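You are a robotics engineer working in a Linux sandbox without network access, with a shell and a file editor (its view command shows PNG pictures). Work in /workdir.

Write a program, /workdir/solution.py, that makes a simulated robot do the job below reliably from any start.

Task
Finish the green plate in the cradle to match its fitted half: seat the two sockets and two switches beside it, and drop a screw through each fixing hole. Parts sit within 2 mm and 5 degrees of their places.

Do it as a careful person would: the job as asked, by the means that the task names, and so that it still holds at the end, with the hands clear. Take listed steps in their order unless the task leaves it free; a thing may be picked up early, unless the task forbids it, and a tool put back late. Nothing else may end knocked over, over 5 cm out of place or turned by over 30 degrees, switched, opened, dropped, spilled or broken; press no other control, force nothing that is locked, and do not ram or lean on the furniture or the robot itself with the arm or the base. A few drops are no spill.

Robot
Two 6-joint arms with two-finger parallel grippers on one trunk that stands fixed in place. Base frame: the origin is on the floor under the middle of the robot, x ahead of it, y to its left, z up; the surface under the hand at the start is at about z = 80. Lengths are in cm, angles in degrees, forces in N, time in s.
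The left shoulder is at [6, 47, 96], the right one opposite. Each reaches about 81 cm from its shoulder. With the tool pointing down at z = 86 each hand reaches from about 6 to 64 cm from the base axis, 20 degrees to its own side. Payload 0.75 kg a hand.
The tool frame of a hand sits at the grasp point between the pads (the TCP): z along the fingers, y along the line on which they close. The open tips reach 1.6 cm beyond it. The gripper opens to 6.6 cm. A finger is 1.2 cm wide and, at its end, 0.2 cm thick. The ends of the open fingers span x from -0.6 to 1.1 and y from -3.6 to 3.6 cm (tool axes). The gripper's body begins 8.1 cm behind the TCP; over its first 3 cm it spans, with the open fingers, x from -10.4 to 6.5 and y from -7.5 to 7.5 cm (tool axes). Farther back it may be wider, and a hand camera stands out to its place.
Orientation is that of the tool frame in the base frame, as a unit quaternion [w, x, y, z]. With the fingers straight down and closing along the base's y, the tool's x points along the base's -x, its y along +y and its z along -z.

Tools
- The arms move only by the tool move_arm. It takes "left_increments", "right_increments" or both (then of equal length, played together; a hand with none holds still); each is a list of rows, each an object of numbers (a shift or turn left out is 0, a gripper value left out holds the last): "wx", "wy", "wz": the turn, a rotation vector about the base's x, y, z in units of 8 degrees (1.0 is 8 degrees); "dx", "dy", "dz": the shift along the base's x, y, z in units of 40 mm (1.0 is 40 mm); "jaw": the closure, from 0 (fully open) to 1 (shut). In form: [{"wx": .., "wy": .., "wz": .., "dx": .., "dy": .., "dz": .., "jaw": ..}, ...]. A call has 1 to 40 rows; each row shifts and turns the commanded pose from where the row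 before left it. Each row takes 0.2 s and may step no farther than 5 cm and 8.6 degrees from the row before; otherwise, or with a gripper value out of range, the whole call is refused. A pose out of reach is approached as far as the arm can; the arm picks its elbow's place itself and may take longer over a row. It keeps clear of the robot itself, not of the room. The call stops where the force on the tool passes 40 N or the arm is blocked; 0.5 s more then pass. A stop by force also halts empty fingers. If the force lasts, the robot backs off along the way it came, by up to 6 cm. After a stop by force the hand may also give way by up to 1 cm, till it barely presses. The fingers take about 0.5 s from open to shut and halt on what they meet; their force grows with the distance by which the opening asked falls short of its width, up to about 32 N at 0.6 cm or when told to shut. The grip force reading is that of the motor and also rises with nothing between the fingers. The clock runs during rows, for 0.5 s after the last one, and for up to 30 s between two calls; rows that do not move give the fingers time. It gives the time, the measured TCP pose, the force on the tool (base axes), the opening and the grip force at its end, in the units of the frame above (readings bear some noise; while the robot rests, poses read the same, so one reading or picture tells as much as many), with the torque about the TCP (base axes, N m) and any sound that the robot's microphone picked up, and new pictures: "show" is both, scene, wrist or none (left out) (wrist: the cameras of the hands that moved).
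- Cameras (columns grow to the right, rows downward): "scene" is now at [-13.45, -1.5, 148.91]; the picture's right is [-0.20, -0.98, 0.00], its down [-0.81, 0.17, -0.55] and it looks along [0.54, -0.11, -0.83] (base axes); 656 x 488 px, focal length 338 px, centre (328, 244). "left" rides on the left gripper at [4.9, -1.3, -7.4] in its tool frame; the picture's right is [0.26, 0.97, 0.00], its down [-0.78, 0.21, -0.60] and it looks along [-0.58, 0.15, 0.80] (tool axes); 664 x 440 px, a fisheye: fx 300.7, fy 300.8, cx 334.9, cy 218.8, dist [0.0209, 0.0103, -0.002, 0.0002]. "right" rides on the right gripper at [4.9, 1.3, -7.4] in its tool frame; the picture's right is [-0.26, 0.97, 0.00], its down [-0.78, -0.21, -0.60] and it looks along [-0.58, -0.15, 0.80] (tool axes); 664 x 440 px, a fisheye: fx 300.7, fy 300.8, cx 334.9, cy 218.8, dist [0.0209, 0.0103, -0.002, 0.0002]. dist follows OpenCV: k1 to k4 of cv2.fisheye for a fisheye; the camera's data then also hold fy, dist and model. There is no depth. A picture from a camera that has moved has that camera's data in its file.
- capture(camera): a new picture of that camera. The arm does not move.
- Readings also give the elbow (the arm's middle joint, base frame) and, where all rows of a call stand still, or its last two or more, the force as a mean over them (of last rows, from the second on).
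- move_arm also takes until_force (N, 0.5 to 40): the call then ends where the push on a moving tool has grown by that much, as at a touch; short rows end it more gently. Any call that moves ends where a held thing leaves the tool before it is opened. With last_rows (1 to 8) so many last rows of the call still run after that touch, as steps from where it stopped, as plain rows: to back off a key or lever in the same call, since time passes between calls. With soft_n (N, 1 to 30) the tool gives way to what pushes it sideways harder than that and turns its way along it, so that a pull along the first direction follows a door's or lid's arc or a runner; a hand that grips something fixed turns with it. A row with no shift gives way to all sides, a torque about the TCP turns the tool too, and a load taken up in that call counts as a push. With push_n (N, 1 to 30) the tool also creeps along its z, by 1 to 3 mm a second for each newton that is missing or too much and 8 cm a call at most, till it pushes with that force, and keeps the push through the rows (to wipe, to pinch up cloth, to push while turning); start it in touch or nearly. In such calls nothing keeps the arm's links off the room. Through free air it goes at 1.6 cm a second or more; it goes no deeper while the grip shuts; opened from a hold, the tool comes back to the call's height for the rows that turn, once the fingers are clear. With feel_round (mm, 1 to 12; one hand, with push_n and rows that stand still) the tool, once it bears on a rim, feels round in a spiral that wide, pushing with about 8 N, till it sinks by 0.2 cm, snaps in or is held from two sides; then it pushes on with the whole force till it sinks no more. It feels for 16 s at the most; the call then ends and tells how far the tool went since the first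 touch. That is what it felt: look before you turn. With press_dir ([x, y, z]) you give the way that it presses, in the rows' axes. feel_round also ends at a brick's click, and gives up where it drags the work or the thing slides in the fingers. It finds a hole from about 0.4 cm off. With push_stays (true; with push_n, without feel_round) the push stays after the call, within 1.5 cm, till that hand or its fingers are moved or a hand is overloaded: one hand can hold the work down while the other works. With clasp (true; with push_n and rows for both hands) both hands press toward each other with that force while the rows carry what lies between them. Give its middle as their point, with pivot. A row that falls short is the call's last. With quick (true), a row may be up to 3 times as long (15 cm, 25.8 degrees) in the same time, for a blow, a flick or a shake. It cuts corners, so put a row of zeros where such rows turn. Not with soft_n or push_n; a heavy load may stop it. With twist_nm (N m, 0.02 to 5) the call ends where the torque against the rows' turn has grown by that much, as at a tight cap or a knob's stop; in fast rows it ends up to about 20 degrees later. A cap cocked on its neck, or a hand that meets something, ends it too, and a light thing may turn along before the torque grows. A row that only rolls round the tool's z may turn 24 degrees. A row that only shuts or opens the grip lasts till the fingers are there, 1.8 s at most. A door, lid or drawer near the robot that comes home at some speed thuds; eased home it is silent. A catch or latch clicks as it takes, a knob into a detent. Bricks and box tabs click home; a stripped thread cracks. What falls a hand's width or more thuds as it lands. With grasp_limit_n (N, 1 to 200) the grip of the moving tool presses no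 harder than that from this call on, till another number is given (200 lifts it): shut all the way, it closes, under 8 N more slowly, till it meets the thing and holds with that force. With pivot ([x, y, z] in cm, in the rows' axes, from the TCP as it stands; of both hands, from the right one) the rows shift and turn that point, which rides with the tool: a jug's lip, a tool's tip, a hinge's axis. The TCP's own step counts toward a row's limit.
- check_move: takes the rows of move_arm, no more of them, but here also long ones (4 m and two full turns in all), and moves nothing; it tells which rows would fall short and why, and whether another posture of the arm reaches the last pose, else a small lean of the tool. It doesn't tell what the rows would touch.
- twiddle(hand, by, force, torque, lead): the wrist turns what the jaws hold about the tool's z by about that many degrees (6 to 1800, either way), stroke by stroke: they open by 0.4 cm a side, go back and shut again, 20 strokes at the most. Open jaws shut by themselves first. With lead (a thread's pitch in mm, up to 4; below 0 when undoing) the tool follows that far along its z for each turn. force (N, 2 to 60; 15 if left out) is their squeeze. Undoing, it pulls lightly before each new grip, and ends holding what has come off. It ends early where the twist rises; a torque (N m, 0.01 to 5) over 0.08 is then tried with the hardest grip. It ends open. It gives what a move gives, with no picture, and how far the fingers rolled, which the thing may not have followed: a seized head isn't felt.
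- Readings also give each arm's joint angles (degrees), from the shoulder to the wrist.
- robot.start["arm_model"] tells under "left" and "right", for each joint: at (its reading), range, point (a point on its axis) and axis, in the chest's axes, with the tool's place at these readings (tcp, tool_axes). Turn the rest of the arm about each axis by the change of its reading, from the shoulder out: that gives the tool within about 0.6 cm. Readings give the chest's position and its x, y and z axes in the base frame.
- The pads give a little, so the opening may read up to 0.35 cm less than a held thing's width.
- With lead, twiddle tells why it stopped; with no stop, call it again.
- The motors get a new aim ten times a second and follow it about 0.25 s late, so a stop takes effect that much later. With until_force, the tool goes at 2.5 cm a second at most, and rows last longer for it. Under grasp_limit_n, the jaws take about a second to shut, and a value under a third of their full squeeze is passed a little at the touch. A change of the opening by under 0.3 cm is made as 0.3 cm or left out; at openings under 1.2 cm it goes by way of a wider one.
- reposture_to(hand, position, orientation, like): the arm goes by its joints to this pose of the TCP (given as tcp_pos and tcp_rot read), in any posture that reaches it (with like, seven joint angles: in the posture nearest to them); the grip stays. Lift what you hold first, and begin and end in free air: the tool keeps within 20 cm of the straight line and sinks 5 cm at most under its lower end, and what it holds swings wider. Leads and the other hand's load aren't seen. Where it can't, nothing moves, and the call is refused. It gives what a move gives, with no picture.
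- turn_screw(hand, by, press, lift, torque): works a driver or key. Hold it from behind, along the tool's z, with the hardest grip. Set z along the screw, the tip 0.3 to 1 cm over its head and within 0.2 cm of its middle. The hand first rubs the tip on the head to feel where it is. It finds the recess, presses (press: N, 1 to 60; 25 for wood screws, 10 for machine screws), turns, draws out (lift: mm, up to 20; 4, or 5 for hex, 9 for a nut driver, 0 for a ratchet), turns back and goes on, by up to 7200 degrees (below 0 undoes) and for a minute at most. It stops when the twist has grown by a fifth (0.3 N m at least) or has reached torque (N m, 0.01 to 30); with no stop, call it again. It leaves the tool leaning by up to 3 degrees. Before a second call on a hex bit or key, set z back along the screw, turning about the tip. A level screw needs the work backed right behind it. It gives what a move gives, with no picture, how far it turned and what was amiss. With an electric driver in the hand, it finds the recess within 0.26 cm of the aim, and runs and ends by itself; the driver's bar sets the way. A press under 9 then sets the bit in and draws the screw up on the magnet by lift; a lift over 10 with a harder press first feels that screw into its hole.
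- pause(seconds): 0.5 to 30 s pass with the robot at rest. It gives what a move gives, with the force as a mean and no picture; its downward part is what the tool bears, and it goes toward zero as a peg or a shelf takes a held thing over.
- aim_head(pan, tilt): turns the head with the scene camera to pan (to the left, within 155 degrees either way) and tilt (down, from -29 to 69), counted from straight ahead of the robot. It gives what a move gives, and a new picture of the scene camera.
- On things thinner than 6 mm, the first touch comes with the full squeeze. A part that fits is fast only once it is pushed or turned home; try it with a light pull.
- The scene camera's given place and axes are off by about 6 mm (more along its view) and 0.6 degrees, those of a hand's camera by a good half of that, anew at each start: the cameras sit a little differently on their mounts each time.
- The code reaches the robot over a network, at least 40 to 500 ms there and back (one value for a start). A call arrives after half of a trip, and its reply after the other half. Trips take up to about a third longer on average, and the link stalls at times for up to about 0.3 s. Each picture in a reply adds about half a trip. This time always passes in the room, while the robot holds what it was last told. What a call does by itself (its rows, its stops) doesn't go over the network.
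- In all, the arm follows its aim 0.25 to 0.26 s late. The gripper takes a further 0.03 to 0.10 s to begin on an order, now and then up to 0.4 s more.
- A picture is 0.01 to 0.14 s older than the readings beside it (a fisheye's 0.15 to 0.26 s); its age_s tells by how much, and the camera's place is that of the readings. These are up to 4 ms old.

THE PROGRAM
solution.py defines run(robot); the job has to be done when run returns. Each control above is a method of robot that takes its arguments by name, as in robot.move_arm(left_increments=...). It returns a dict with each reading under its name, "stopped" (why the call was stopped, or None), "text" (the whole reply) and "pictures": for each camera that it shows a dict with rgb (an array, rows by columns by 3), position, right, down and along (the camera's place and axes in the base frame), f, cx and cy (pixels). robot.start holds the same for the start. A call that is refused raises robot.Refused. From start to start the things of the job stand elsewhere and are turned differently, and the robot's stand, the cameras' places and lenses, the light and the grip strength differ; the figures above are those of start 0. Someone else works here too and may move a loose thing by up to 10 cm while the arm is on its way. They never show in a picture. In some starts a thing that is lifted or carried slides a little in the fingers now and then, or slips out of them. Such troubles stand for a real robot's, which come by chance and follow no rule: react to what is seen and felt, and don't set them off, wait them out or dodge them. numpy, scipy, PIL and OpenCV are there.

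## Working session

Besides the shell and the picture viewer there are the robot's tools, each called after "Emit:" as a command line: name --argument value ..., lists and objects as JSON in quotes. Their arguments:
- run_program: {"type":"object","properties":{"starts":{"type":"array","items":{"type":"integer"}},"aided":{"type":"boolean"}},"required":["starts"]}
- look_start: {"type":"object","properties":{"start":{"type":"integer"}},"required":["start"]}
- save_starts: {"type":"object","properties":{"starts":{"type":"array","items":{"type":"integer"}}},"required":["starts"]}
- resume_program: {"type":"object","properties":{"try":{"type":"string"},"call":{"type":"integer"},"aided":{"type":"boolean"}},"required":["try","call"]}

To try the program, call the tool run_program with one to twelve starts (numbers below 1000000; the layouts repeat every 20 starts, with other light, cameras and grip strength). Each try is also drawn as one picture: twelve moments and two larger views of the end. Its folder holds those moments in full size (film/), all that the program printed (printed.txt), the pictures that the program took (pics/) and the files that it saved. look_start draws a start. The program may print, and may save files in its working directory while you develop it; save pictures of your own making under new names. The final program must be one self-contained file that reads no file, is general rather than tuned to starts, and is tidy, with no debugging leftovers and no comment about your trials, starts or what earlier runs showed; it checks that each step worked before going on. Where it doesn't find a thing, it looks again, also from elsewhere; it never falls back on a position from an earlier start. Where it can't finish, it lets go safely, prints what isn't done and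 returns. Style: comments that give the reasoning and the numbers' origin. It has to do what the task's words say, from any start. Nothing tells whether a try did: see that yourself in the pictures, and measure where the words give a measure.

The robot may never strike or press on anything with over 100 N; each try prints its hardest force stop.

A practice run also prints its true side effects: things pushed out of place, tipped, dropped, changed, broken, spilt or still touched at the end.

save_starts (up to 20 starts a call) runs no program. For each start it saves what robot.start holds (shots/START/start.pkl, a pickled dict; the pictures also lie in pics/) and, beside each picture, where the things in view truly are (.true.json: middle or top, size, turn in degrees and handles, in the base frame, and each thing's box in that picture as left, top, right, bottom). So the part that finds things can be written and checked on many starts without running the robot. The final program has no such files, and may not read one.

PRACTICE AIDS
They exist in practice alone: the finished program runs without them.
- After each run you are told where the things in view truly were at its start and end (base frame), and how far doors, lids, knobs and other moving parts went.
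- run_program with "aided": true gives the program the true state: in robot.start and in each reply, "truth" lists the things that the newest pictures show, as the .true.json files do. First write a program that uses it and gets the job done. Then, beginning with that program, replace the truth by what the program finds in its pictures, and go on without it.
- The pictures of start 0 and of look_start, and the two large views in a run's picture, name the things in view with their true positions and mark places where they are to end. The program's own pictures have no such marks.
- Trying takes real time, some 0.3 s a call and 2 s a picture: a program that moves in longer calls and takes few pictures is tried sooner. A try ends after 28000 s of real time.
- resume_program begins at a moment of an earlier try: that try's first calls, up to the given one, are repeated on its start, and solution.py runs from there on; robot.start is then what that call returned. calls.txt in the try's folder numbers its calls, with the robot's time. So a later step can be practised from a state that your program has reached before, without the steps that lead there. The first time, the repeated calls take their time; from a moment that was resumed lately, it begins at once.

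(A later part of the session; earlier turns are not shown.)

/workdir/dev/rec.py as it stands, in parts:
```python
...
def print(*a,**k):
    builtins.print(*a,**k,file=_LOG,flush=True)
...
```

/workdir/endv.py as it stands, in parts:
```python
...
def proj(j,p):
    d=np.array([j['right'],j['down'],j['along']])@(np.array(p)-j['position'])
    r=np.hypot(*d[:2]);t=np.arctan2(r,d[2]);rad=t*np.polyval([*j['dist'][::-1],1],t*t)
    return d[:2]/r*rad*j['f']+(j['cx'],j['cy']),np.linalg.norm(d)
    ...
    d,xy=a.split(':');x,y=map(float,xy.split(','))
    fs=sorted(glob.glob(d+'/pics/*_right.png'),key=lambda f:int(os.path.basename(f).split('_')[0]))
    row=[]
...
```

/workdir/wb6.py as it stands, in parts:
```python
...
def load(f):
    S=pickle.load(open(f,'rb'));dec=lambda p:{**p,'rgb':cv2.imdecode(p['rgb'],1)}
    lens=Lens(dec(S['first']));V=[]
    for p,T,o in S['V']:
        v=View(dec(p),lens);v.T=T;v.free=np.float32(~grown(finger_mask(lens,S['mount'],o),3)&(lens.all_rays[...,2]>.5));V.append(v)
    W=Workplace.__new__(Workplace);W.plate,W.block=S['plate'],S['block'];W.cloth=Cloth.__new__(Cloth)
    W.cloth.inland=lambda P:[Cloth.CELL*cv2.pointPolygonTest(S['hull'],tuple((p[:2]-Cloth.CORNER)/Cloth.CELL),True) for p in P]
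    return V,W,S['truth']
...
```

Emit:
run_program --starts '[1004,1005,1006,1010,1021,1022,1029,1030]'

```text
start 1004: the program ran to its end; ended at 1313 s after 488 calls; force stops 0; side effects: none; picture: runs/058_start1004/film.png
truly, at the start (base frame, cm): six amp socket middle [52.1, 3.8, 81.0], turned 164.0 degrees; fixing screw middle [23.1, -37.1, 80.2], turned 66.0 degrees; piano switch middle [35.5, 8.5, 81.2], turned -47.0 degrees; fixing screw middle [30.8, -37.9, 80.2], turned -79.0 degrees; piano switch middle [56.0, 16.7, 81.2], turned -7.0 degrees; six amp socket middle [26.6, 0.4, 81.0], turned -24.0 degrees; fixing screw middle [35.9, -56.8, 80.9], turned -135.0 degrees; half-fitted plate middle [37.8, -20.0, 82.4], turned -90.0 degrees; cover plate middle [56.8, -38.4, 80.1], turned 164.0 degrees
truly, at the end (base frame, cm): six amp socket middle [37.8, -31.6, 82.3], turned -90.0 degrees; piano switch middle [37.9, -25.8, 82.5], turned -90.0 degrees; fixing screw middle [35.5, -31.6, 82.6], turned -17.0 degrees; fixing screw middle [35.5, -22.4, 82.6], turned -148.0 degrees; piano switch middle [37.8, -28.1, 82.5], turned -90.0 degrees; fixing screw middle [35.5, -28.1, 82.6], turned -46.0 degrees; fixing screw middle [35.6, -25.8, 82.6], turned 84.0 degrees; six amp socket middle [37.8, -22.4, 82.3], turned -90.0 degrees; cover plate middle [56.8, -38.4, 80.1], turned 164.0 degrees; half-fitted plate middle [37.8, -20.0, 82.4], turned -90.0 degrees; cover plate middle [73.5, -43.2, 84.7], turned -127.0 degrees
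truly, parts that move: fan regulator knob turns from 0 (shut) to 240 (open) degrees: 0 at the start, 0 to 0 on the way, 0 at the end; red fan regulator board second rocker turns from -8 (shut) to 8 (open) degrees: -8 at the start, -8 to -8 on the way, -8 at the end; red fan regulator board first rocker turns from -8 (shut) to 8 (open) degrees: -8 at the start, -8 to -8 on the way, -8 at the end
All four parts are seated, with a screw in each fixing hole.

start 1005: the program ran to its end; ended at 1030 s after 438 calls; force stops 0; side effects: none; picture: runs/058_start1005/film.png
truly, at the start (base frame, cm): six amp socket middle [49.9, -12.6, 81.0], turned -56.0 degrees; fixing screw middle [24.8, -36.9, 80.9], turned 179.0 degrees; fixing screw middle [24.4, -51.4, 80.9], turned 131.0 degrees; piano switch middle [29.9, 9.8, 81.2], turned -72.0 degrees; piano switch middle [55.7, -4.5, 81.2], turned 113.0 degrees; six amp socket middle [38.6, 1.1, 81.0], turned 149.0 degrees; fixing screw middle [28.9, -51.8, 80.9], turned 43.0 degrees; half-fitted plate middle [37.8, -25.0, 82.4], turned -90.0 degrees
truly, at the end (base frame, cm): six amp socket middle [37.8, -27.3, 82.3], turned -91.0 degrees; piano switch middle [37.8, -30.8, 82.5], turned -90.0 degrees; fixing screw middle [35.5, -33.1, 82.6], turned 108.0 degrees; fixing screw middle [35.5, -30.8, 82.6], turned -121.0 degrees; piano switch middle [37.8, -33.1, 82.5], turned -89.0 degrees; fixing screw middle [35.5, -27.3, 82.6], turned -10.0 degrees; six amp socket middle [37.8, -36.6, 82.3], turned -90.0 degrees; cover plate middle [56.8, -43.4, 80.1], turned 164.0 degrees; half-fitted plate middle [37.8, -25.0, 82.4], turned -90.0 degrees; cover plate middle [73.5, -48.2, 84.7],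 turned -127.0 degrees; narrow varnished back box middle [73.5, -48.2, 82.3], turned -127.0 degrees
truly, parts that move: fan regulator knob turns from 0 (shut) to 240 (open) degrees: 0 at the start, 0 to 0 on the way, 0 at the end; red fan regulator board second rocker turns from -8 (shut) to 8 (open) degrees: -8 at the start, -8 to -8 on the way, -8 at the end; red fan regulator board first rocker turns from -8 (shut) to 8 (open) degrees: -8 at the start, -8 to -8 on the way, -8 at the end
Trying again: the switch is not where it was seen.
All four parts are seated, with a screw in each fixing hole.

start 1006: the program ran to its end; ended at 1076 s after 493 calls; force stops 0; side effects: none; picture: runs/058_start1006/film.png
truly, at the start (base frame, cm): six amp socket middle [43.4, 0.3, 81.0], turned 60.0 degrees; fixing screw middle [24.7, -36.5, 80.9], turned 37.0 degrees; fixing screw middle [22.2, -54.5, 80.9], turned -10.0 degrees; piano switch middle [33.3, 3.9, 81.2], turned -19.0 degrees; fixing screw middle [27.2, -54.5, 80.9], turned 57.0 degrees; piano switch middle [42.8, 12.7, 81.2], turned -135.0 degrees; six amp socket middle [25.9, -8.1, 81.0], turned 148.0 degrees; half-fitted plate middle [37.8, -25.0, 82.4], turned -90.0 degrees
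truly, at the end (base frame, cm): six amp socket middle [37.7, -36.6, 82.3], turned -90.0 degrees; piano switch middle [37.8, -30.8, 82.5], turned 90.0 degrees; fixing screw middle [40.1, -27.3, 82.6], turned -63.0 degrees; fixing screw middle [35.5, -27.3, 82.6], turned 171.0 degrees; piano switch middle [37.7, -33.1, 82.5], turned -91.0 degrees; fixing screw middle [40.1, -30.8, 82.6], turned 149.0 degrees; six amp socket middle [37.8, -27.3, 82.3], turned -90.0 degrees; fixing screw middle [35.4, -33.1, 82.6], turned -179.0 degrees; fixing screw middle [35.5, -30.8, 82.6], turned -107.0 degrees; cover plate middle [56.8, -43.4, 80.1], turned 164.0 degrees; half-fitted plate middle [37.8, -25.0, 82.4], turned -90.0 degrees; cover plate middle [73.5, -48.2, 84.7], turned -127.0 degrees
truly, parts that move: fan regulator knob turns from 0 (shut) to 240 (open) degrees: 0 at the start, 0 to 0 on the way, 0 at the end; red fan regulator board second rocker turns from -8 (shut) to 8 (open) degrees: -8 at the start, -8 to -8 on the way, -8 at the end; red fan regulator board first rocker turns from -8 (shut) to 8 (open) degrees: -8 at the start, -8 to -8 on the way, -8 at the end
Trying again: out of the right arm's reach.
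Trying again: a screw is not down in its hole.
Trying again: the fingers missed a screw.
All four parts are seated, with a screw in each fixing hole.

start 1010: the program ran to its end; ended at 1323 s after 576 calls; force stops 0; side effects: none; picture: runs/058_start1010/film.png
truly, at the start (base frame, cm): six amp socket middle [55.5, 2.5, 81.0], turned 148.0 degrees; fixing screw middle [48.9, -34.8, 80.9], turned 60.0 degrees; fixing screw middle [33.8, -31.5, 80.9], turned 53.0 degrees; piano switch middle [46.0, 11.4, 81.2], turned -110.0 degrees; fixing screw middle [31.5, -37.7, 80.2], turned 121.0 degrees; piano switch middle [59.2, 13.8, 81.2], turned -34.0 degrees; fixing screw middle [41.3, -37.3, 81.7], turned -90.0 degrees; fixing screw middle [40.2, -40.0, 82.0], turned 175.0 degrees; six amp socket middle [32.6, 13.0, 81.0], turned -16.0 degrees; half-fitted plate middle [42.8, -15.0, 82.4], turned -90.0 degrees
truly, at the end (base frame, cm): six amp socket middle [42.8, -26.6, 82.3], turned -89.0 degrees; piano switch middle [42.8, -20.8, 82.5], turned -89.0 degrees; piano switch middle [42.8, -23.1, 82.5], turned -90.0 degrees; six amp socket middle [42.8, -17.3, 82.3], turned -89.0 degrees; fixing screw middle [40.6, -17.3, 82.6], turned -65.0 degrees; cover plate middle [61.8, -33.4, 80.1], turned 164.0 degrees; half-fitted plate middle [42.8, -15.0, 82.4], turned -90.0 degrees
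truly, parts that move: fan regulator knob turns from 0 (shut) to 240 (open) degrees: 0 at the start, 0 to 0 on the way, 0 at the end; red fan regulator board second rocker turns from -8 (shut) to 8 (open) degrees: -8 at the start, -8 to -8 on the way, -8 at the end; red fan regulator board first rocker turns from -8 (shut) to 8 (open) degrees: -8 at the start, -8 to -8 on the way, -8 at the end
Trying again: a screw does not go into its hole.
All four parts are seated, with a screw in each fixing hole.

start 1021: the program ran to its end; ended at 1192 s after 526 calls; force stops 0; side effects: none; picture: runs/058_start1021/film.png
truly, at the start (base frame, cm): six amp socket middle [55.8, 3.3, 81.0], turned -116.0 degrees; fixing screw middle [31.6, -38.4, 80.8], turned 172.0 degrees; fixing screw middle [29.1, -42.0, 80.9], turned 72.0 degrees; piano switch middle [24.7, 18.3, 81.2], turned -94.0 degrees; fixing screw middle [23.7, -46.0, 80.9], turned 114.0 degrees; fixing screw middle [29.2, -36.5, 80.9], turned -85.0 degrees; piano switch middle [39.8, 10.5, 81.2], turned 72.0 degrees; six amp socket middle [27.3, 8.7, 81.0], turned 172.0 degrees; half-fitted plate middle [37.8, -15.0, 82.4], turned -90.0 degrees; cover plate middle [56.8, -33.4, 80.1], turned 164.0 degrees
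truly, at the end (base frame, cm): six amp socket middle [37.8, -26.6, 82.3], turned -91.0 degrees; piano switch middle [37.7, -23.2, 82.5], turned -90.0 degrees; fixing screw middle [35.5, -20.9, 82.6], turned 169.0 degrees; fixing screw middle [35.4, -23.2, 82.6], turned -99.0 degrees; piano switch middle [37.8, -20.9, 82.5], turned 90.0 degrees; fixing screw middle [40.1, -20.9, 82.6], turned -67.0 degrees; fixing screw middle [35.5, -17.4, 82.6], turned -58.0 degrees; six amp socket middle [37.8, -17.4, 82.3], turned -90.0 degrees; fixing screw middle [40.1, -17.4, 82.6], turned -59.0 degrees; fixing screw middle [35.5, -26.6, 82.6], turned -9.0 degrees; cover plate middle [56.8, -33.4, 80.1], turned 164.0 degrees; half-fitted plate middle [37.8, -15.0, 82.4], turned -90.0 degrees; cover plate middle [73.5, -38.2, 84.7], turned -127.0 degrees
truly, parts that move: fan regulator knob turns from 0 (shut) to 240 (open) degrees: 0 at the start, 0 to 0 on the way, 0 at the end; red fan regulator board first rocker turns from -8 (shut) to 8 (open) degrees: -8 at the start, -8 to -8 on the way, -8 at the end; red fan regulator board second rocker turns from -8 (shut) to 8 (open) degrees: -8 at the start, -8 to -8 on the way, -8 at the end
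Trying again: the right hand has met something.
Trying again: the fingers missed a screw.
Trying again: the fingers missed a screw.
All four parts are seated, with a screw in each fixing hole.

start 1022: the program ran to its end; ended at 2536 s after 934 calls; force stops 0; side effects: none; picture: runs/058_start1022/film.png
truly, at the start (base frame, cm): six amp socket middle [36.2, 5.6, 81.0], turned -54.0 degrees; fixing screw middle [23.8, -37.0, 80.9], turned 25.0 degrees; piano switch middle [30.9, 20.6, 81.2], turned -67.0 degrees; fixing screw middle [29.3, -43.1, 80.9], turned 51.0 degrees; piano switch middle [34.0, 14.1, 81.2], turned 3.0 degrees; six amp socket middle [26.4, 8.3, 81.0], turned 28.0 degrees; half-fitted plate middle [37.8, -20.0, 82.4], turned -90.0 degrees; cover plate middle [56.8, -38.4, 80.1], turned 164.0 degrees
truly, at the end (base frame, cm): six amp socket middle [37.9, -31.6, 82.3], turned -90.0 degrees; fixing screw middle [35.5, -28.2, 82.6], turned 105.0 degrees; fixing screw middle [36.6, -35.2, 83.1], turned -173.0 degrees; piano switch middle [37.8, -28.1, 82.5], turned -90.0 degrees; fixing screw middle [35.5, -25.9, 82.6], turned 62.0 degrees; piano switch middle [37.8, -25.8, 82.5], turned -90.0 degrees; fixing screw middle [35.5, -22.4, 82.6], turned -73.0 degrees; six amp socket middle [37.8, -22.4, 82.3], turned -90.0 degrees; fixing screw middle [40.1, -22.4, 82.6], turned -67.0 degrees; fixing screw middle [40.2, -25.8, 82.6], turned 37.0 degrees; cover plate middle [56.8, -38.4, 80.1], turned 164.0 degrees; half-fitted plate middle [37.8, -20.0, 82.4], turned -90.0 degrees; cover plate middle [73.5, -43.2, 84.7], turned -127.0 degrees; narrow varnished back box middle [73.5, -43.2, 82.3], turned -127.0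 degrees
truly, parts that move: fan regulator knob turns from 0 (shut) to 240 (open) degrees: 0 at the start, 0 to 0 on the way, 0 at the end; red fan regulator board second rocker turns from -8 (shut) to 8 (open) degrees: -8 at the start, -8 to -8 on the way, -8 at the end; red fan regulator board first rocker turns from -8 (shut) to 8 (open) degrees: -8 at the start, -8 to -8 on the way, -8 at the end
Trying again: the right arm stopped in row 21 (right hand): the held thing left the tool.
Trying again: no loose screw was in view.
Trying again: no loose screw was in view.
Trying again: no loose screw was in view.
Trying again: no loose screw was in view.
Trying again: no loose screw was in view.
Trying again: no loose screw was in view.
Trying again: no loose screw was in view.
Trying again: no loose screw was in view.
Trying again: no loose screw was in view.
Trying again: no loose screw was in view.
Giving up: the fingers missed a screw.
Not done: 0 socket(s), 0 switch(es), 1 screw(s).

start 1029: the program ran to its end; ended at 994 s after 460 calls; force stops 0; side effects: none; picture: runs/058_start1029/film.png
truly, at the start (base frame, cm): six amp socket middle [48.6, -3.4, 81.0], turned -93.0 degrees; piano switch middle [29.9, 7.4, 81.2], turned 49.0 degrees; fixing screw middle [27.5, -48.1, 80.9], turned -28.0 degrees; piano switch middle [45.9, 10.6, 81.2], turned -105.0 degrees; six amp socket middle [39.1, 4.1, 81.0], turned -179.0 degrees; half-fitted plate middle [37.8, -20.0, 82.4], turned -90.0 degrees
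truly, at the end (base frame, cm): six amp socket middle [37.7, -31.7, 82.3], turned -90.0 degrees; fixing screw middle [35.5, -28.1, 82.6], turned -40.0 degrees; piano switch middle [37.8, -25.9, 82.5], turned 90.0 degrees; fixing screw middle [35.4, -22.3, 82.6], turned 83.0 degrees; piano switch middle [37.8, -28.1, 82.5], turned -91.0 degrees; fixing screw middle [40.0, -22.3, 82.6], turned -42.0 degrees; six amp socket middle [37.7, -22.3, 82.3], turned -90.0 degrees; fixing screw middle [35.5, -25.9, 82.6], turned -161.0 degrees; cover plate middle [56.8, -38.4, 80.1], turned 164.0 degrees; half-fitted plate middle [37.8, -20.0, 82.4], turned -90.0 degrees; cover plate middle [73.5, -43.2, 84.7], turned -127.0 degrees
truly, parts that move: fan regulator knob turns from 0 (shut) to 240 (open) degrees: 0 at the start, 0 to 0 on the way, 0 at the end; red fan regulator board second rocker turns from -8 (shut) to 8 (open) degrees: -8 at the start, -8 to -8 on the way, -8 at the end; red fan regulator board first rocker turns from -8 (shut) to 8 (open) degrees: -8 at the start, -8 to -8 on the way, -8 at the end
Trying again: no loose screw was in view.
All four parts are seated, with a screw in each fixing hole.

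start 1030: the simulator could not run this start; take another
```

```bash
cd /workdir && python3 endv.py runs/058_start1004:37.8,-20 runs/058_start1005:37.8,-25 runs/058_start1006:37.8,-25 && cp m.png m1.png && python3 endv.py runs/058_start1010:42.8,-15 runs/058_start1021:37.8,-15 runs/058_start1029:37.8,-20 && python3 -c "
import cv2,numpy as np
cv2.imwrite('m1.png',np.vstack([cv2.imread('m1.png'),cv2.imread('m.png')])[:,:1288])"
cat > near.py <<'E'
"""near.py rundir x,y,z [from] -> crops of pictures that show this point"""
import sys,glob,cv2,numpy as np,json,os
exec(open('endv.py').read().split('rows=[]')[0])
d=sys.argv[1];p=list(map(float,sys.argv[2].split(',')));a=int(sys.argv[3]) if len(sys.argv)>3 else 0
fs=sorted(glob.glob(d+'/pics/*_right.png'),key=lambda f:int(os.path.basename(f).split('_')[0]))
out=[]
for f in fs:
    n=int(os.path.basename(f).split('_')[0])
    j=json.load(open(f[:-3]+'json'));uv,dist=proj(j,p);u,v=uv.astype(int)
    if n>=a and dist<19 and 70<u<594 and 20<v<370:
        im=cv2.imread(f)
        if (im[max(v-18,0):v+18,u-18:u+18].max(2)<60).mean()<0.15:
            v=max(v,70);t=cv2.resize(im[v-70:v+70,u-70:u+70],None,fx=2,fy=2,interpolation=cv2.INTER_CUBIC)
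            cv2.putText(t,str(n),(4,274),0,0.6,(255,255,255),2);out.append(t)
print(len(out))
out=[out[int(k)] for k in np.linspace(0,len(out)-1,min(18,len(out)))]
out+=[out[0]*0]*(-len(out)%6)
cv2.imwrite('m2.png',np.vstack([np.hstack(out[k:k+6]) for k in range(0,len(out),6)]))
E
python3 near.py runs/058_start1022 36.6,-35.2,83.1 380; grep -n "CRADLE" src/*.py | cut -c1-220; grep -n "def floor" -A10 src/k_scene.py;  grep -n "def obstacles" -A26 src/k_scene.py
```

```text
58
src/e_models.py:21:CRADLE = np.array([[-4.8, -16.4, -2.85], [4.8, 16.4, 0.15]])
src/e_models.py:22:CRADLE_PIECES = np.array([[[-4.8, -16.4, -2.85], [4.8, 16.4, -2.2]], [[-3.9, -16.4, -2.85], [3.9, 16.4, 0]],
src/k_scene.py:23:        boxes = [(self.plate, box) for box in (*CRADLE_PIECES, ROW)] + [(self.block, BLOCK)]
src/k_scene.py:100:        for T, box in ((self.plate, CRADLE + [0 * Z, 0.6 * Z]), (self.block, BLOCK)):
src/l_spot_parts.py:32:                            for at, box in [(plate, CRADLE)] + [(part.T, part.box) for part in parts]):
src/m_parts.py:189:        under = CRADLE[1, 0] - np.abs(corners[:, 0]).min()
src/m_parts.py:190:        if under > 0 and corners[:, 2].mean() < -0.5 and abs(corners[:, 1].mean()) < CRADLE[1, 1]:
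src/m_parts.py:355:        if self.lost is not None and box_distance(self.lost, place.plate, CRADLE) < 8:
src/p_spot_screws.py:93:                if inland > -2.2 and box_distance(screw.head, place.plate, CRADLE + [0 * Z, 5 * Z]) > 0]
src/p_spot_screws.py:94:    views, found = unhidden(views, *((place.plate, box) for box in CRADLE_PIECES[1:])), []
src/q_screws.py:56:        if box_distance(spot, place.plate, CRADLE) < 1.5:
src/q_screws.py:136:        fixtures = [(T, box) for T, box in ((place.block, BLOCK), (place.plate, CRADLE)) if T is not None]
32:    def floor(self, points):
33-        """The height of the surface under each point."""
34-        on_plate = apply(inv(self.plate), points)
35-        on_block = self.block is not None and within(apply(inv(self.block), points), 0 * Z, *(2 * BLOCK[1, :2] - 0.2))
36-        return np.select([within(on_plate, 0 * Z, *(2 * ROW[1, :2])), within(on_plate, 0 * Z, *PLATE_SIZE), on_block],
37-                         [FACE, PLATE_TOP, BLOCK_TOP], TABLE)[()]
38-
39-    def clearance(self, T, opening, floor=TABLE):
40-        """The room that a hand at T has: the least of the fingers' distance from what rises over the floor
41-        and the gripper body's from things and table, less 1 cm, as its shape is known only roughly."""
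42-        fingers, body = (apply(T, points) for points in hand_points(opening))
21:    def obstacles(self):
22-        """The poses and boxes of all that stands on the table."""
23-        boxes = [(self.plate, box) for box in (*CRADLE_PIECES, ROW)] + [(self.block, BLOCK)]
24-        boxes += [(thing.T, thing.box) for thing in self.parts + self.screws]
25-        return [(T, box) for T, box in boxes if T is not None]
26-
27-    def in_clutter(self, point):
28-        """Other people's boxes and papers lie from 28 cm behind the plate and 65 cm beyond it, but not in the table's corner."""
29-        x, y, _ = apply(inv(self.plate), point)
30-        return x > max(25, y + 8) or y < -58
31-
32-    def floor(self, points):
33-        """The height of the surface under each point."""
34-        on_plate = apply(inv(self.plate), points)
35-        on_block = self.block is not None and within(apply(inv(self.block), points), 0 * Z, *(2 * BLOCK[1, :2] - 0.2))
36-        return np.select([within(on_plate, 0 * Z, *(2 * ROW[1, :2])), within(on_plate, 0 * Z, *PLATE_SIZE), on_block],
37-                         [FACE, PLATE_TOP, BLOCK_TOP], TABLE)[()]
38-
39-    def clearance(self, T, opening, floor=TABLE):
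40-        """The room that a hand at T has: the least of the fingers' distance from what rises over the floor
41-        and the gripper body's from things and table, less 1 cm, as its shape is known only roughly."""
42-        fingers, body = (apply(T, points) for points in hand_points(opening))
43-        room = body[:, 2].min() - TABLE - 1
44-        for at, box in self.obstacles():
45-            room = min(room, box_distance(body, at, box).min() - 1)
46-            if box_corners(at, box)[:, 2].max() > floor + 0.25:
47-                room = min(room, box_distance(fingers, at, box).min())
```

View /workdir/m2.png

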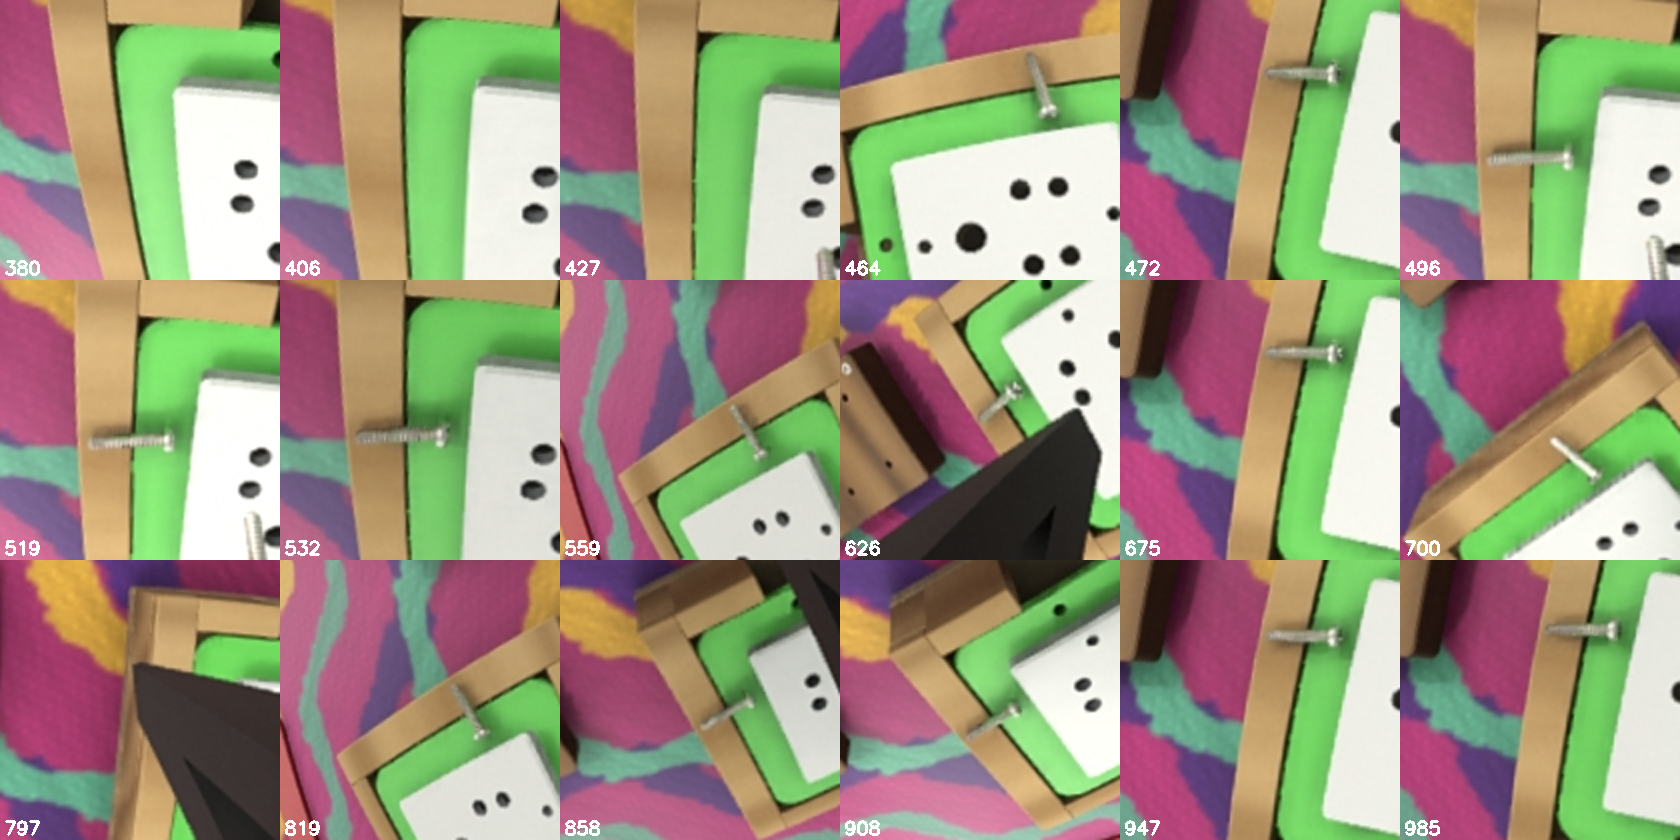

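View /workdir/m1.png

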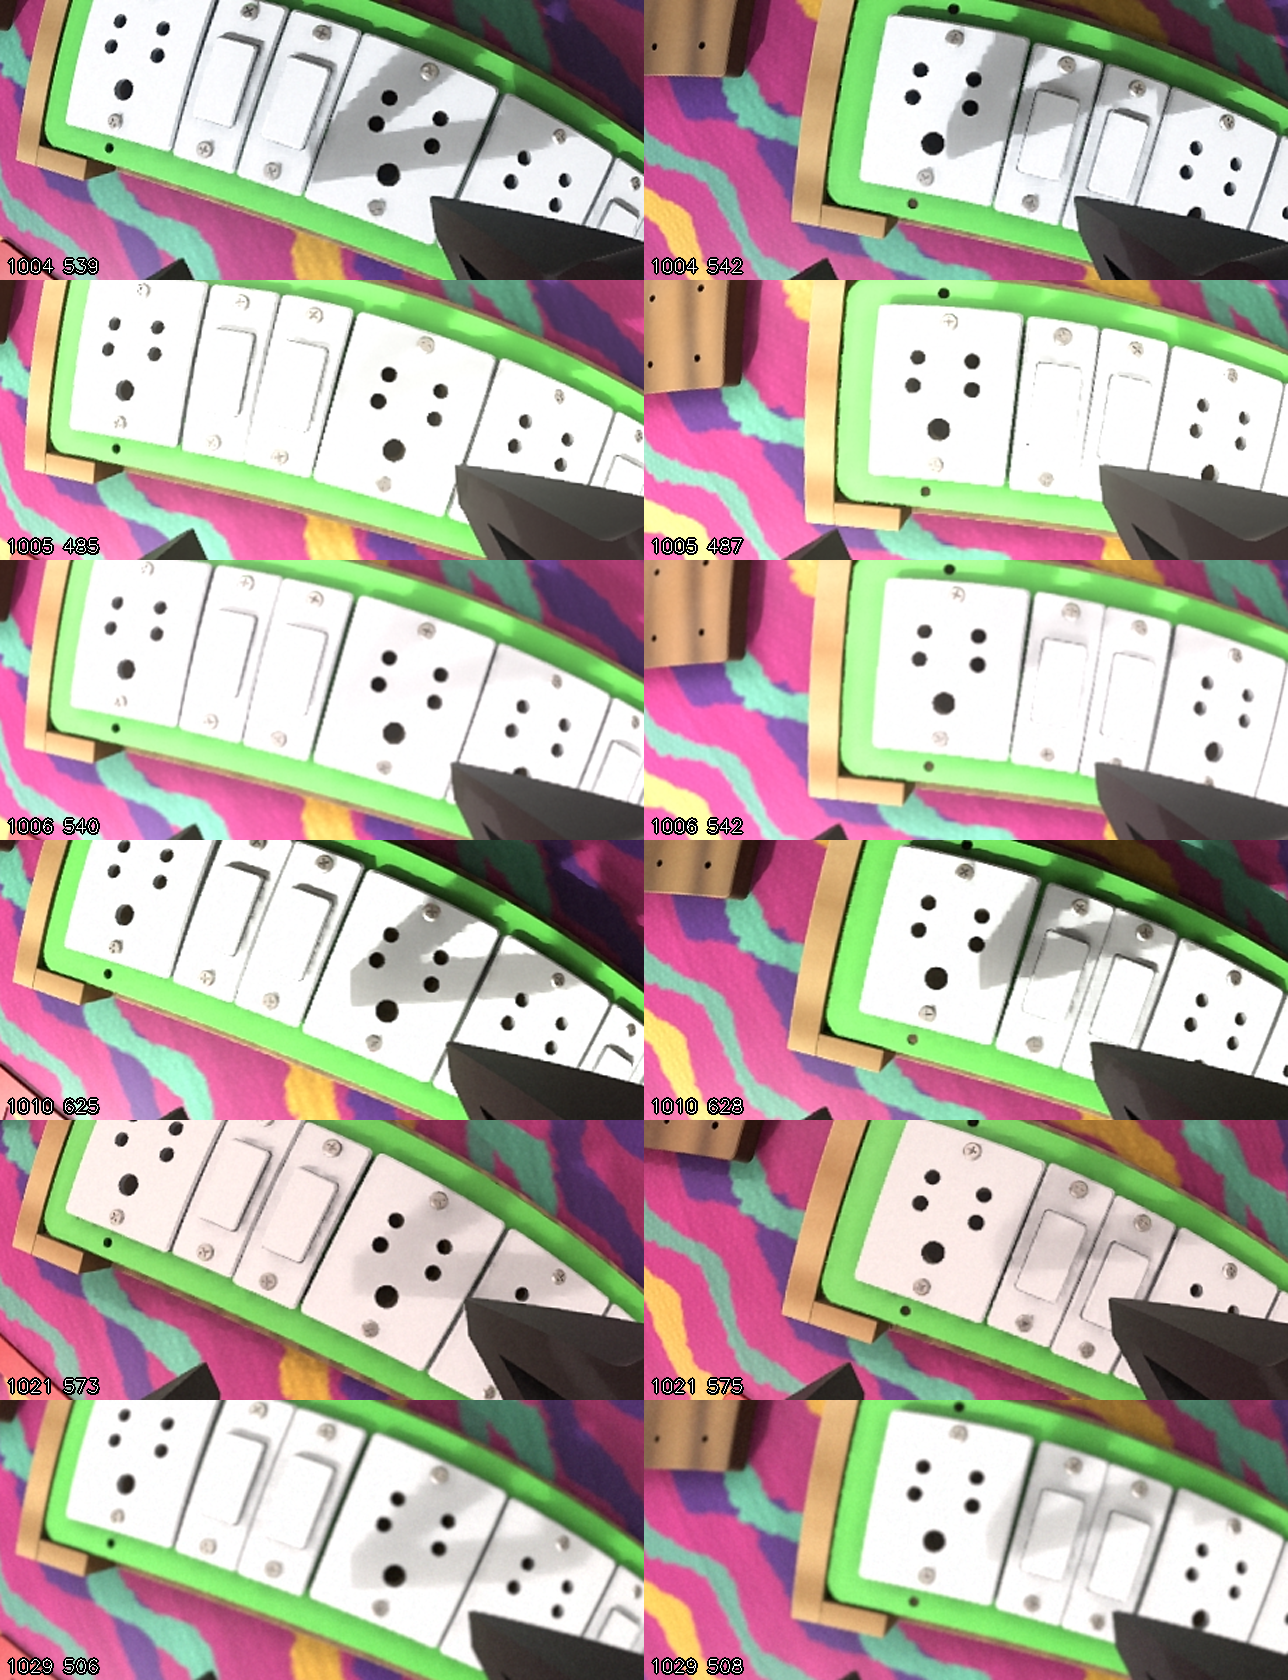

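```bash
cd /workdir && sed -n 1,34p src/e_models.py; cat dev/t_stray.py dev/t_res.py; cat dev/rec.py; cat lib.py; cat w4.py
```

```text
# ---------------------------------------------------------------- the things' shapes
# All sizes are measured on the things, in close pictures. The plate's frame lies in the
# middle of its top, x across it and y toward the fitted half. A part's frame lies in the
# middle of its face, x along it; seated, its axes are the plate's.

PLATE_TOP = TABLE + 2.85
PLATE_SIZE = (7.8, 30.3)
SLOTS = [("socket", -2.33), ("switch", -5.85), ("switch", -8.11), ("socket", -11.63)]
CUT_OUT = {"socket": (3.574, 3.27), "switch": (3.574, 1.275)}
PART_LENGTH = 5.6
PART_WIDTH = {"socket": 4.5, "switch": 2.2}
PART_TOP = TABLE + 2.05          # a loose part stands on its terminals
FLANGE = 0.5
FACE = PLATE_TOP + FLANGE        # of a seated part
FIXING = 2.3                     # the fixing holes lie this far from a part's middle
SOCKET_HOLES = [(1.154, 0, 0.71), (-0.197, 0.922, 0.46), (-0.197, -0.922, 0.46),
                (-1.098, 0.84, 0.46), (-1.098, -0.84, 0.46)]     # x, y, diameter; earth first
# Boxes, as two opposite corners. The cradle is a board with a U-shaped support at each end.
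CRADLE = np.array([[-4.8, -16.4, -2.85], [4.8, 16.4, 0.15]])
CRADLE_PIECES = np.array([[[-4.8, -16.4, -2.85], [4.8, 16.4, -2.2]], [[-3.9, -16.4, -2.85], [3.9, 16.4, 0]],
                          [[-4.8, -16.4, -2.85], [4.8, -12.8, 0.15]], [[-4.8, 12.8, -2.85], [4.8, 16.4, 0.15]]])
ROW = np.array([[-2.8, -13.9, 0], [2.8, 13.9, FLANGE]])          # round the seated parts
BLOCK = np.array([[-2.8, -5.6, -1.4], [2.8, 5.6, 0]])            # the wooden block with holes for screws
BLOCK_TOP = TABLE + 1.4


def finger_outline(opening, eye):
    """The fingers' sharp edges that stand against the background, in the hand frame."""
    pieces = []
    for s in (1, -1):
        def inner(d):
            return np.array([-0.49 - 0.359 * d, s * (opening / 2 + 0.102 * d), -d])
# after t_res.py: lets screws fall on the plate and takes the review's pictures
def main(robot):
    name=resumed(robot);S=J.screws;W=J.place;S.missed=[];rng=np.random.default_rng(SEED)
    _insert=ScrewWork.insert;done=set()
    def insert(self,slot,x):
        if len(done)>=NDROP or (slot,x) in done: return _insert(self,slot,x)
        done.add((slot,x))
        at=apply(W.plate,(x*rng.uniform(.75,.85),slot[1]+rng.uniform(-.5,.5),FLANGE+.05))
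        T=self.plumb(at);R=turn(turn(Z,rng.uniform(0,360))@X,14)
        T=pose(R@T[:3,:3],at+R@(T[:3,3]-at))
        self.arm.line(shifted(T,Z),T);say(robot.n,'DROP');return True
    ScrewWork.insert=insert
    _review=ScrewWork.review
    def review(self):
        _review(self)
        say('  true',[(apply(inv(W.plate),t['centre']).round(1).tolist(),t['tilt']) for t in robot.truth if t['name']=='fixing screw' and (t['tilt']>12 or t['centre'][2]>82.8) and np.abs(apply(inv(W.plate),t['centre'])+7*Y).max()<11])
    ScrewWork.review=review
    try:
        for _ in range(3):
            J.persist(S.step,lambda:S.open,16);S.review()
            if not S.open: break
    except Trouble as e: say('gave up',e)
    verdict(J)
SEED,NDROP=1,6
def main(robot):
    name=resumed(robot)
    try: J.persist(J.parts.step,lambda:J.place.empty,6)
    except Trouble as e: say('gave up',e)
    say('empty',len(J.place.empty))
import pickle, time, traceback
np.set_printoptions(precision=3,suppress=True,linewidth=200)
class Recorder:
    def __init__(s,robot):
        s.r=robot;s.start=robot.start;s.Refused=robot.Refused;s.f=open('rec.pkl','wb');s.put('start',{},robot.start);s.truth=robot.start.get('truth',[]);s.n=0
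    def put(s,name,kw,r):
        r=dict(r);r['pictures']={k:{**p,'rgb':cv2.imencode('.png',np.asarray(p['rgb'],np.uint8),[cv2.IMWRITE_PNG_COMPRESSION,1])[1]} for k,p in r.get('pictures',{}).items()}
        if s.f.tell()>3e7: s.f=open(f'rec_{s.n:04d}.pkl','wb')
        pickle.dump((name,kw,r),s.f);s.f.flush()
    def __getattr__(s,name):
        def f(**kw):
            r=getattr(s.r,name)(**kw);s.n+=1;s.put(name,kw,r);s.truth=r.get('truth',[]);return r
        return f
_run=run
def run(robot):
    if type(robot).__name__=='Replay': return main(robot)
    R=Recorder(robot);t=time.process_time()
    try: main(R)
    except Exception: traceback.print_exc()
    finally:
        import resource
        print('cpu',round(time.process_time()-t),'MB',resource.getrusage(0).ru_maxrss>>10)
import builtins
_LOG=open('log.txt','w')
def print(*a,**k):
    builtins.print(*a,**k,file=_LOG,flush=True)
say=builtins.print
import glob,pickle,time,sys,os
for _f in sorted(glob.glob('/workdir/src/*.py')): exec(compile(open(_f).read(),_f,'exec'))
np.set_printoptions(precision=3,suppress=True,linewidth=200)
def save(n,im): cv2.imwrite(n,np.clip(im,0,255).astype(np.uint8)[...,::-1] if im.ndim==3 else np.clip(im,0,255).astype(np.uint8))
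def d6(d): return np.r_[d[:3],np.degrees(d[3:])].round(2)
def ortho(v,x0,x1,y0,y1,z,c):
    g=np.dstack(np.meshgrid(np.arange(y0,y1,c),np.arange(x0,x1,c)))
    return sample(v.rgb,v.project(np.dstack([g[...,1],g[...,0],np.full(g.shape[:2],z)])))
def cal(n=47):
    L=pickle.load(open('runs/006_start0/log.pkl','rb'))[:n]
    lens={s:Lens([d for d in L if d['side']==s][0]['pictures'][s]) for s in ('left','right')}
    V=[]
    for d,T in zip(L,pickle.load(open('cal/T.pkl','rb'))):
        v=View(d['pictures'][d['side']],lens[d['side']]);v.T=T;v.d=d;v.pattern,v.is_cloth=cloth_pattern(v);V.append(v)
    return V
def grid(im,x0,y0,c,step=1):
    im=np.ascontiguousarray(im)
    for k in range(-100,100,step):
        u=int(round((k-y0)/c));v=int(round((k-x0)/c))
        if 0<=u<im.shape[1]: im[:8,u]=0;cv2.putText(im,str(k),(u+2,18),0,.35,(0,0,0))
        if 0<=v<im.shape[0]: im[v,:8]=0;cv2.putText(im,str(k),(9,v+4),0,.35,(0,0,0))
    return im
def tiles(items,cols,size=400,out='m.png'):
    T=[]
    for it in items:
        im,(u,v),r=it[:3]
        M=np.array([[2*r/size,0,u-r+r/size],[0,2*r/size,v-r+r/size]])
        t=cv2.warpAffine(np.asarray(im,np.float32),M,(size,size),flags=cv2.INTER_CUBIC|cv2.WARP_INVERSE_MAP)
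        if t.ndim==2: t=np.dstack([t]*3)
        t=np.ascontiguousarray(np.clip(t,0,255).astype(np.uint8))
        if len(it)>3: cv2.putText(t,str(it[3]),(3,14),0,.5,(0,0,0),3);cv2.putText(t,str(it[3]),(3,14),0,.5,(255,255,0))
        for pts,col in zip(it[4:],[(255,0,0),(0,0,255),(0,255,255)]):
            for p in np.reshape(pts,(-1,2)):
                q=(p-[u-r,v-r])*size/(2*r)-.5
                if np.abs(q).max()<5000: cv2.circle(t,(int(q[0]*16),int(q[1]*16)),20,col,-1,cv2.LINE_AA,4)
        T.append(t)
    while len(T)%cols: T.append(T[0]*0)
    save(out,np.vstack([np.hstack(T[i:i+cols]) for i in range(0,len(T),cols)]))
from scipy.optimize import least_squares
def fitpar(model,x,views,reaches=(5,3,2,2),f=.4):
    """model(x,view)-> list of (image,world outline,contrast,free)"""
    x=np.array(x,float)
    for r in reaches:
        M=[[find_edges(v,im,o,r,c,fr) for im,o,c,fr in model(x,v)] for v in views]
        def res(x):
            return np.concatenate([((m[0]-v.project(o[:,0]))*m[1]).sum(1)[m[3]] for v,Ms in zip(views,M) for m,(im,o,c,fr) in zip(Ms,model(x,v))])
        s=least_squares(res,x,loss='cauchy',f_scale=f,max_nfev=10);x=s.x
    print('n',len(s.fun),'med',np.median(np.abs(s.fun)))
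    return x
def tool(d,s):
    q=d[s+'_tcp_rot'];return pose(Rotation.from_quat([*q[1:],q[0]]).as_matrix(),d[s+'_tcp_pos'])
def readlog(f):
    f=open(f,'rb');L=[]
    try:
        while 1: L.append(pickle.load(f))
    except Exception: pass
    return L[0] if isinstance(L[0],list) else L
class Done(BaseException): pass
class Replay:
    replaying=True
    class Refused(Exception): pass
    def __init__(s,d):
        s.log=[e for f in sorted(glob.glob(sorted(glob.glob(f'/workdir/runs/{d}*/'))[0]+'rec*.pkl')) for e in readlog(f)];s.name=d;s.n=0;s.start=s.get(0);s.truth=s.start.get('truth',[])
    def get(s,n):
        r=dict(s.log[n][2]);r['pictures']={k:{**p,'rgb':cv2.imdecode(p['rgb'],1)} for k,p in r['pictures'].items()};return r
    def __getattr__(s,name):
        def f(**kw):
            s.n+=1
            if s.n>=len(s.log) or s.log[s.n][0]!=name: raise Done(f'{s.n} {name}')
            r=s.get(s.n);s.truth=r.get('truth',[]);return r
        return f
import io,contextlib
def truths(R,name,upto=None):
    T=[]
    for n,k,r in R.log[:upto]:
        for t in r.get('truth',[]):
            if t['name']==name and all(np.linalg.norm(np.subtract(t['centre'],u['centre']))>.4 for u in T): T.append(t)
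    return T
def quiet(): return contextlib.redirect_stdout(io.StringIO())
def sight_tile(view,T,S,label,r=120,c=None):
    good,bad=[],[]
    for v,im,o,con,fr in S:
        o=placed(T,o);uv,ac,seen,found=find_edges(v,im,o,2,con,fr);p=v.project(o[:,0]);ok=found&(np.linalg.norm(uv-p,axis=1)<1)
        good+=list(p[ok]);bad+=list(p[seen&~ok])
    return (view.rgb,view.project(T[None,:3,3])[0] if c is None else c,r,label,bad,good)
def play(d,tail,hook=None):
    R=Replay(d);g=globals();g['R']=R;exec(open(tail).read(),g)
    try:
        with open('/tmp/log.txt','w') as f,contextlib.redirect_stdout(f): main(R)
    except (Done,Trouble) as e: print('end',repr(e))
say=lambda *a:print(*a,file=sys.stderr)
def surveyed(d):
    global R,J,W
    R=Replay(d);J=Job(R);W=J.place
    with quiet(): V=W.survey();J.screws.spot(V)
    return V
_lenses={}
def looks(d):
    return readlog(f'/workdir/runs/{d}/looks.pkl')
def view_of(R,l):
    p=R.get(l['n'])['pictures'][l['side']];k=(R.name,l['side'])
    if k not in _lenses: _lenses.clear();_lenses[k]=Lens(p)
    v=View(p,_lenses[k]);v.T=l['T'];v.opening=l['opening']
    v.free=np.float32(~grown(finger_mask(v.lens,l['mount'],l['opening']),3)&(v.lens.all_rays[...,2]>.5));return v
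exec(open('sy.py').read())
I=[]
_fl=find_lying
def find_lying(v,*a):
    global CH;CH=v;r=_fl(v,*a)
    if a[1]>5: RAW.append([(round(float(s.score),2),apply(inv(W.plate),s.middle)[:2].round(1).tolist()) for s in _fl(v,*a[:-1],.2)[:3]])
    return r
for d in sys.argv[1:]:
  W,S=stray_sets(d);bare=S[0][1] if S else None
  for n,V,tr in S[1:]:
    RAW=[];f=find_strays(V,bare,W)
    print(d,n,[t[0][:2].round(1).tolist() for t in tr],'->',[(round(float(s.score),2),apply(inv(W.plate),s.middle)[:2].round(1).tolist()) for s in f],RAW[0])
    if f or d[-3:]=='198':
        g=apply(W.plate,grid_points((0,-7),8,.03,.7))
        pts=[(apply(inv(W.plate),p)[:2]-(-8,-15))/.03 for s in f for p in (s.head,)]
        I+=[(laid_out(V,lambda v:cv2.split(v.rgb),g),(267,267),267,n,pts),(255*laid_out(CH,lambda v:[v.gleam],g)[...,0],(267,267),267,n)]
tiles(I,4,400)
```

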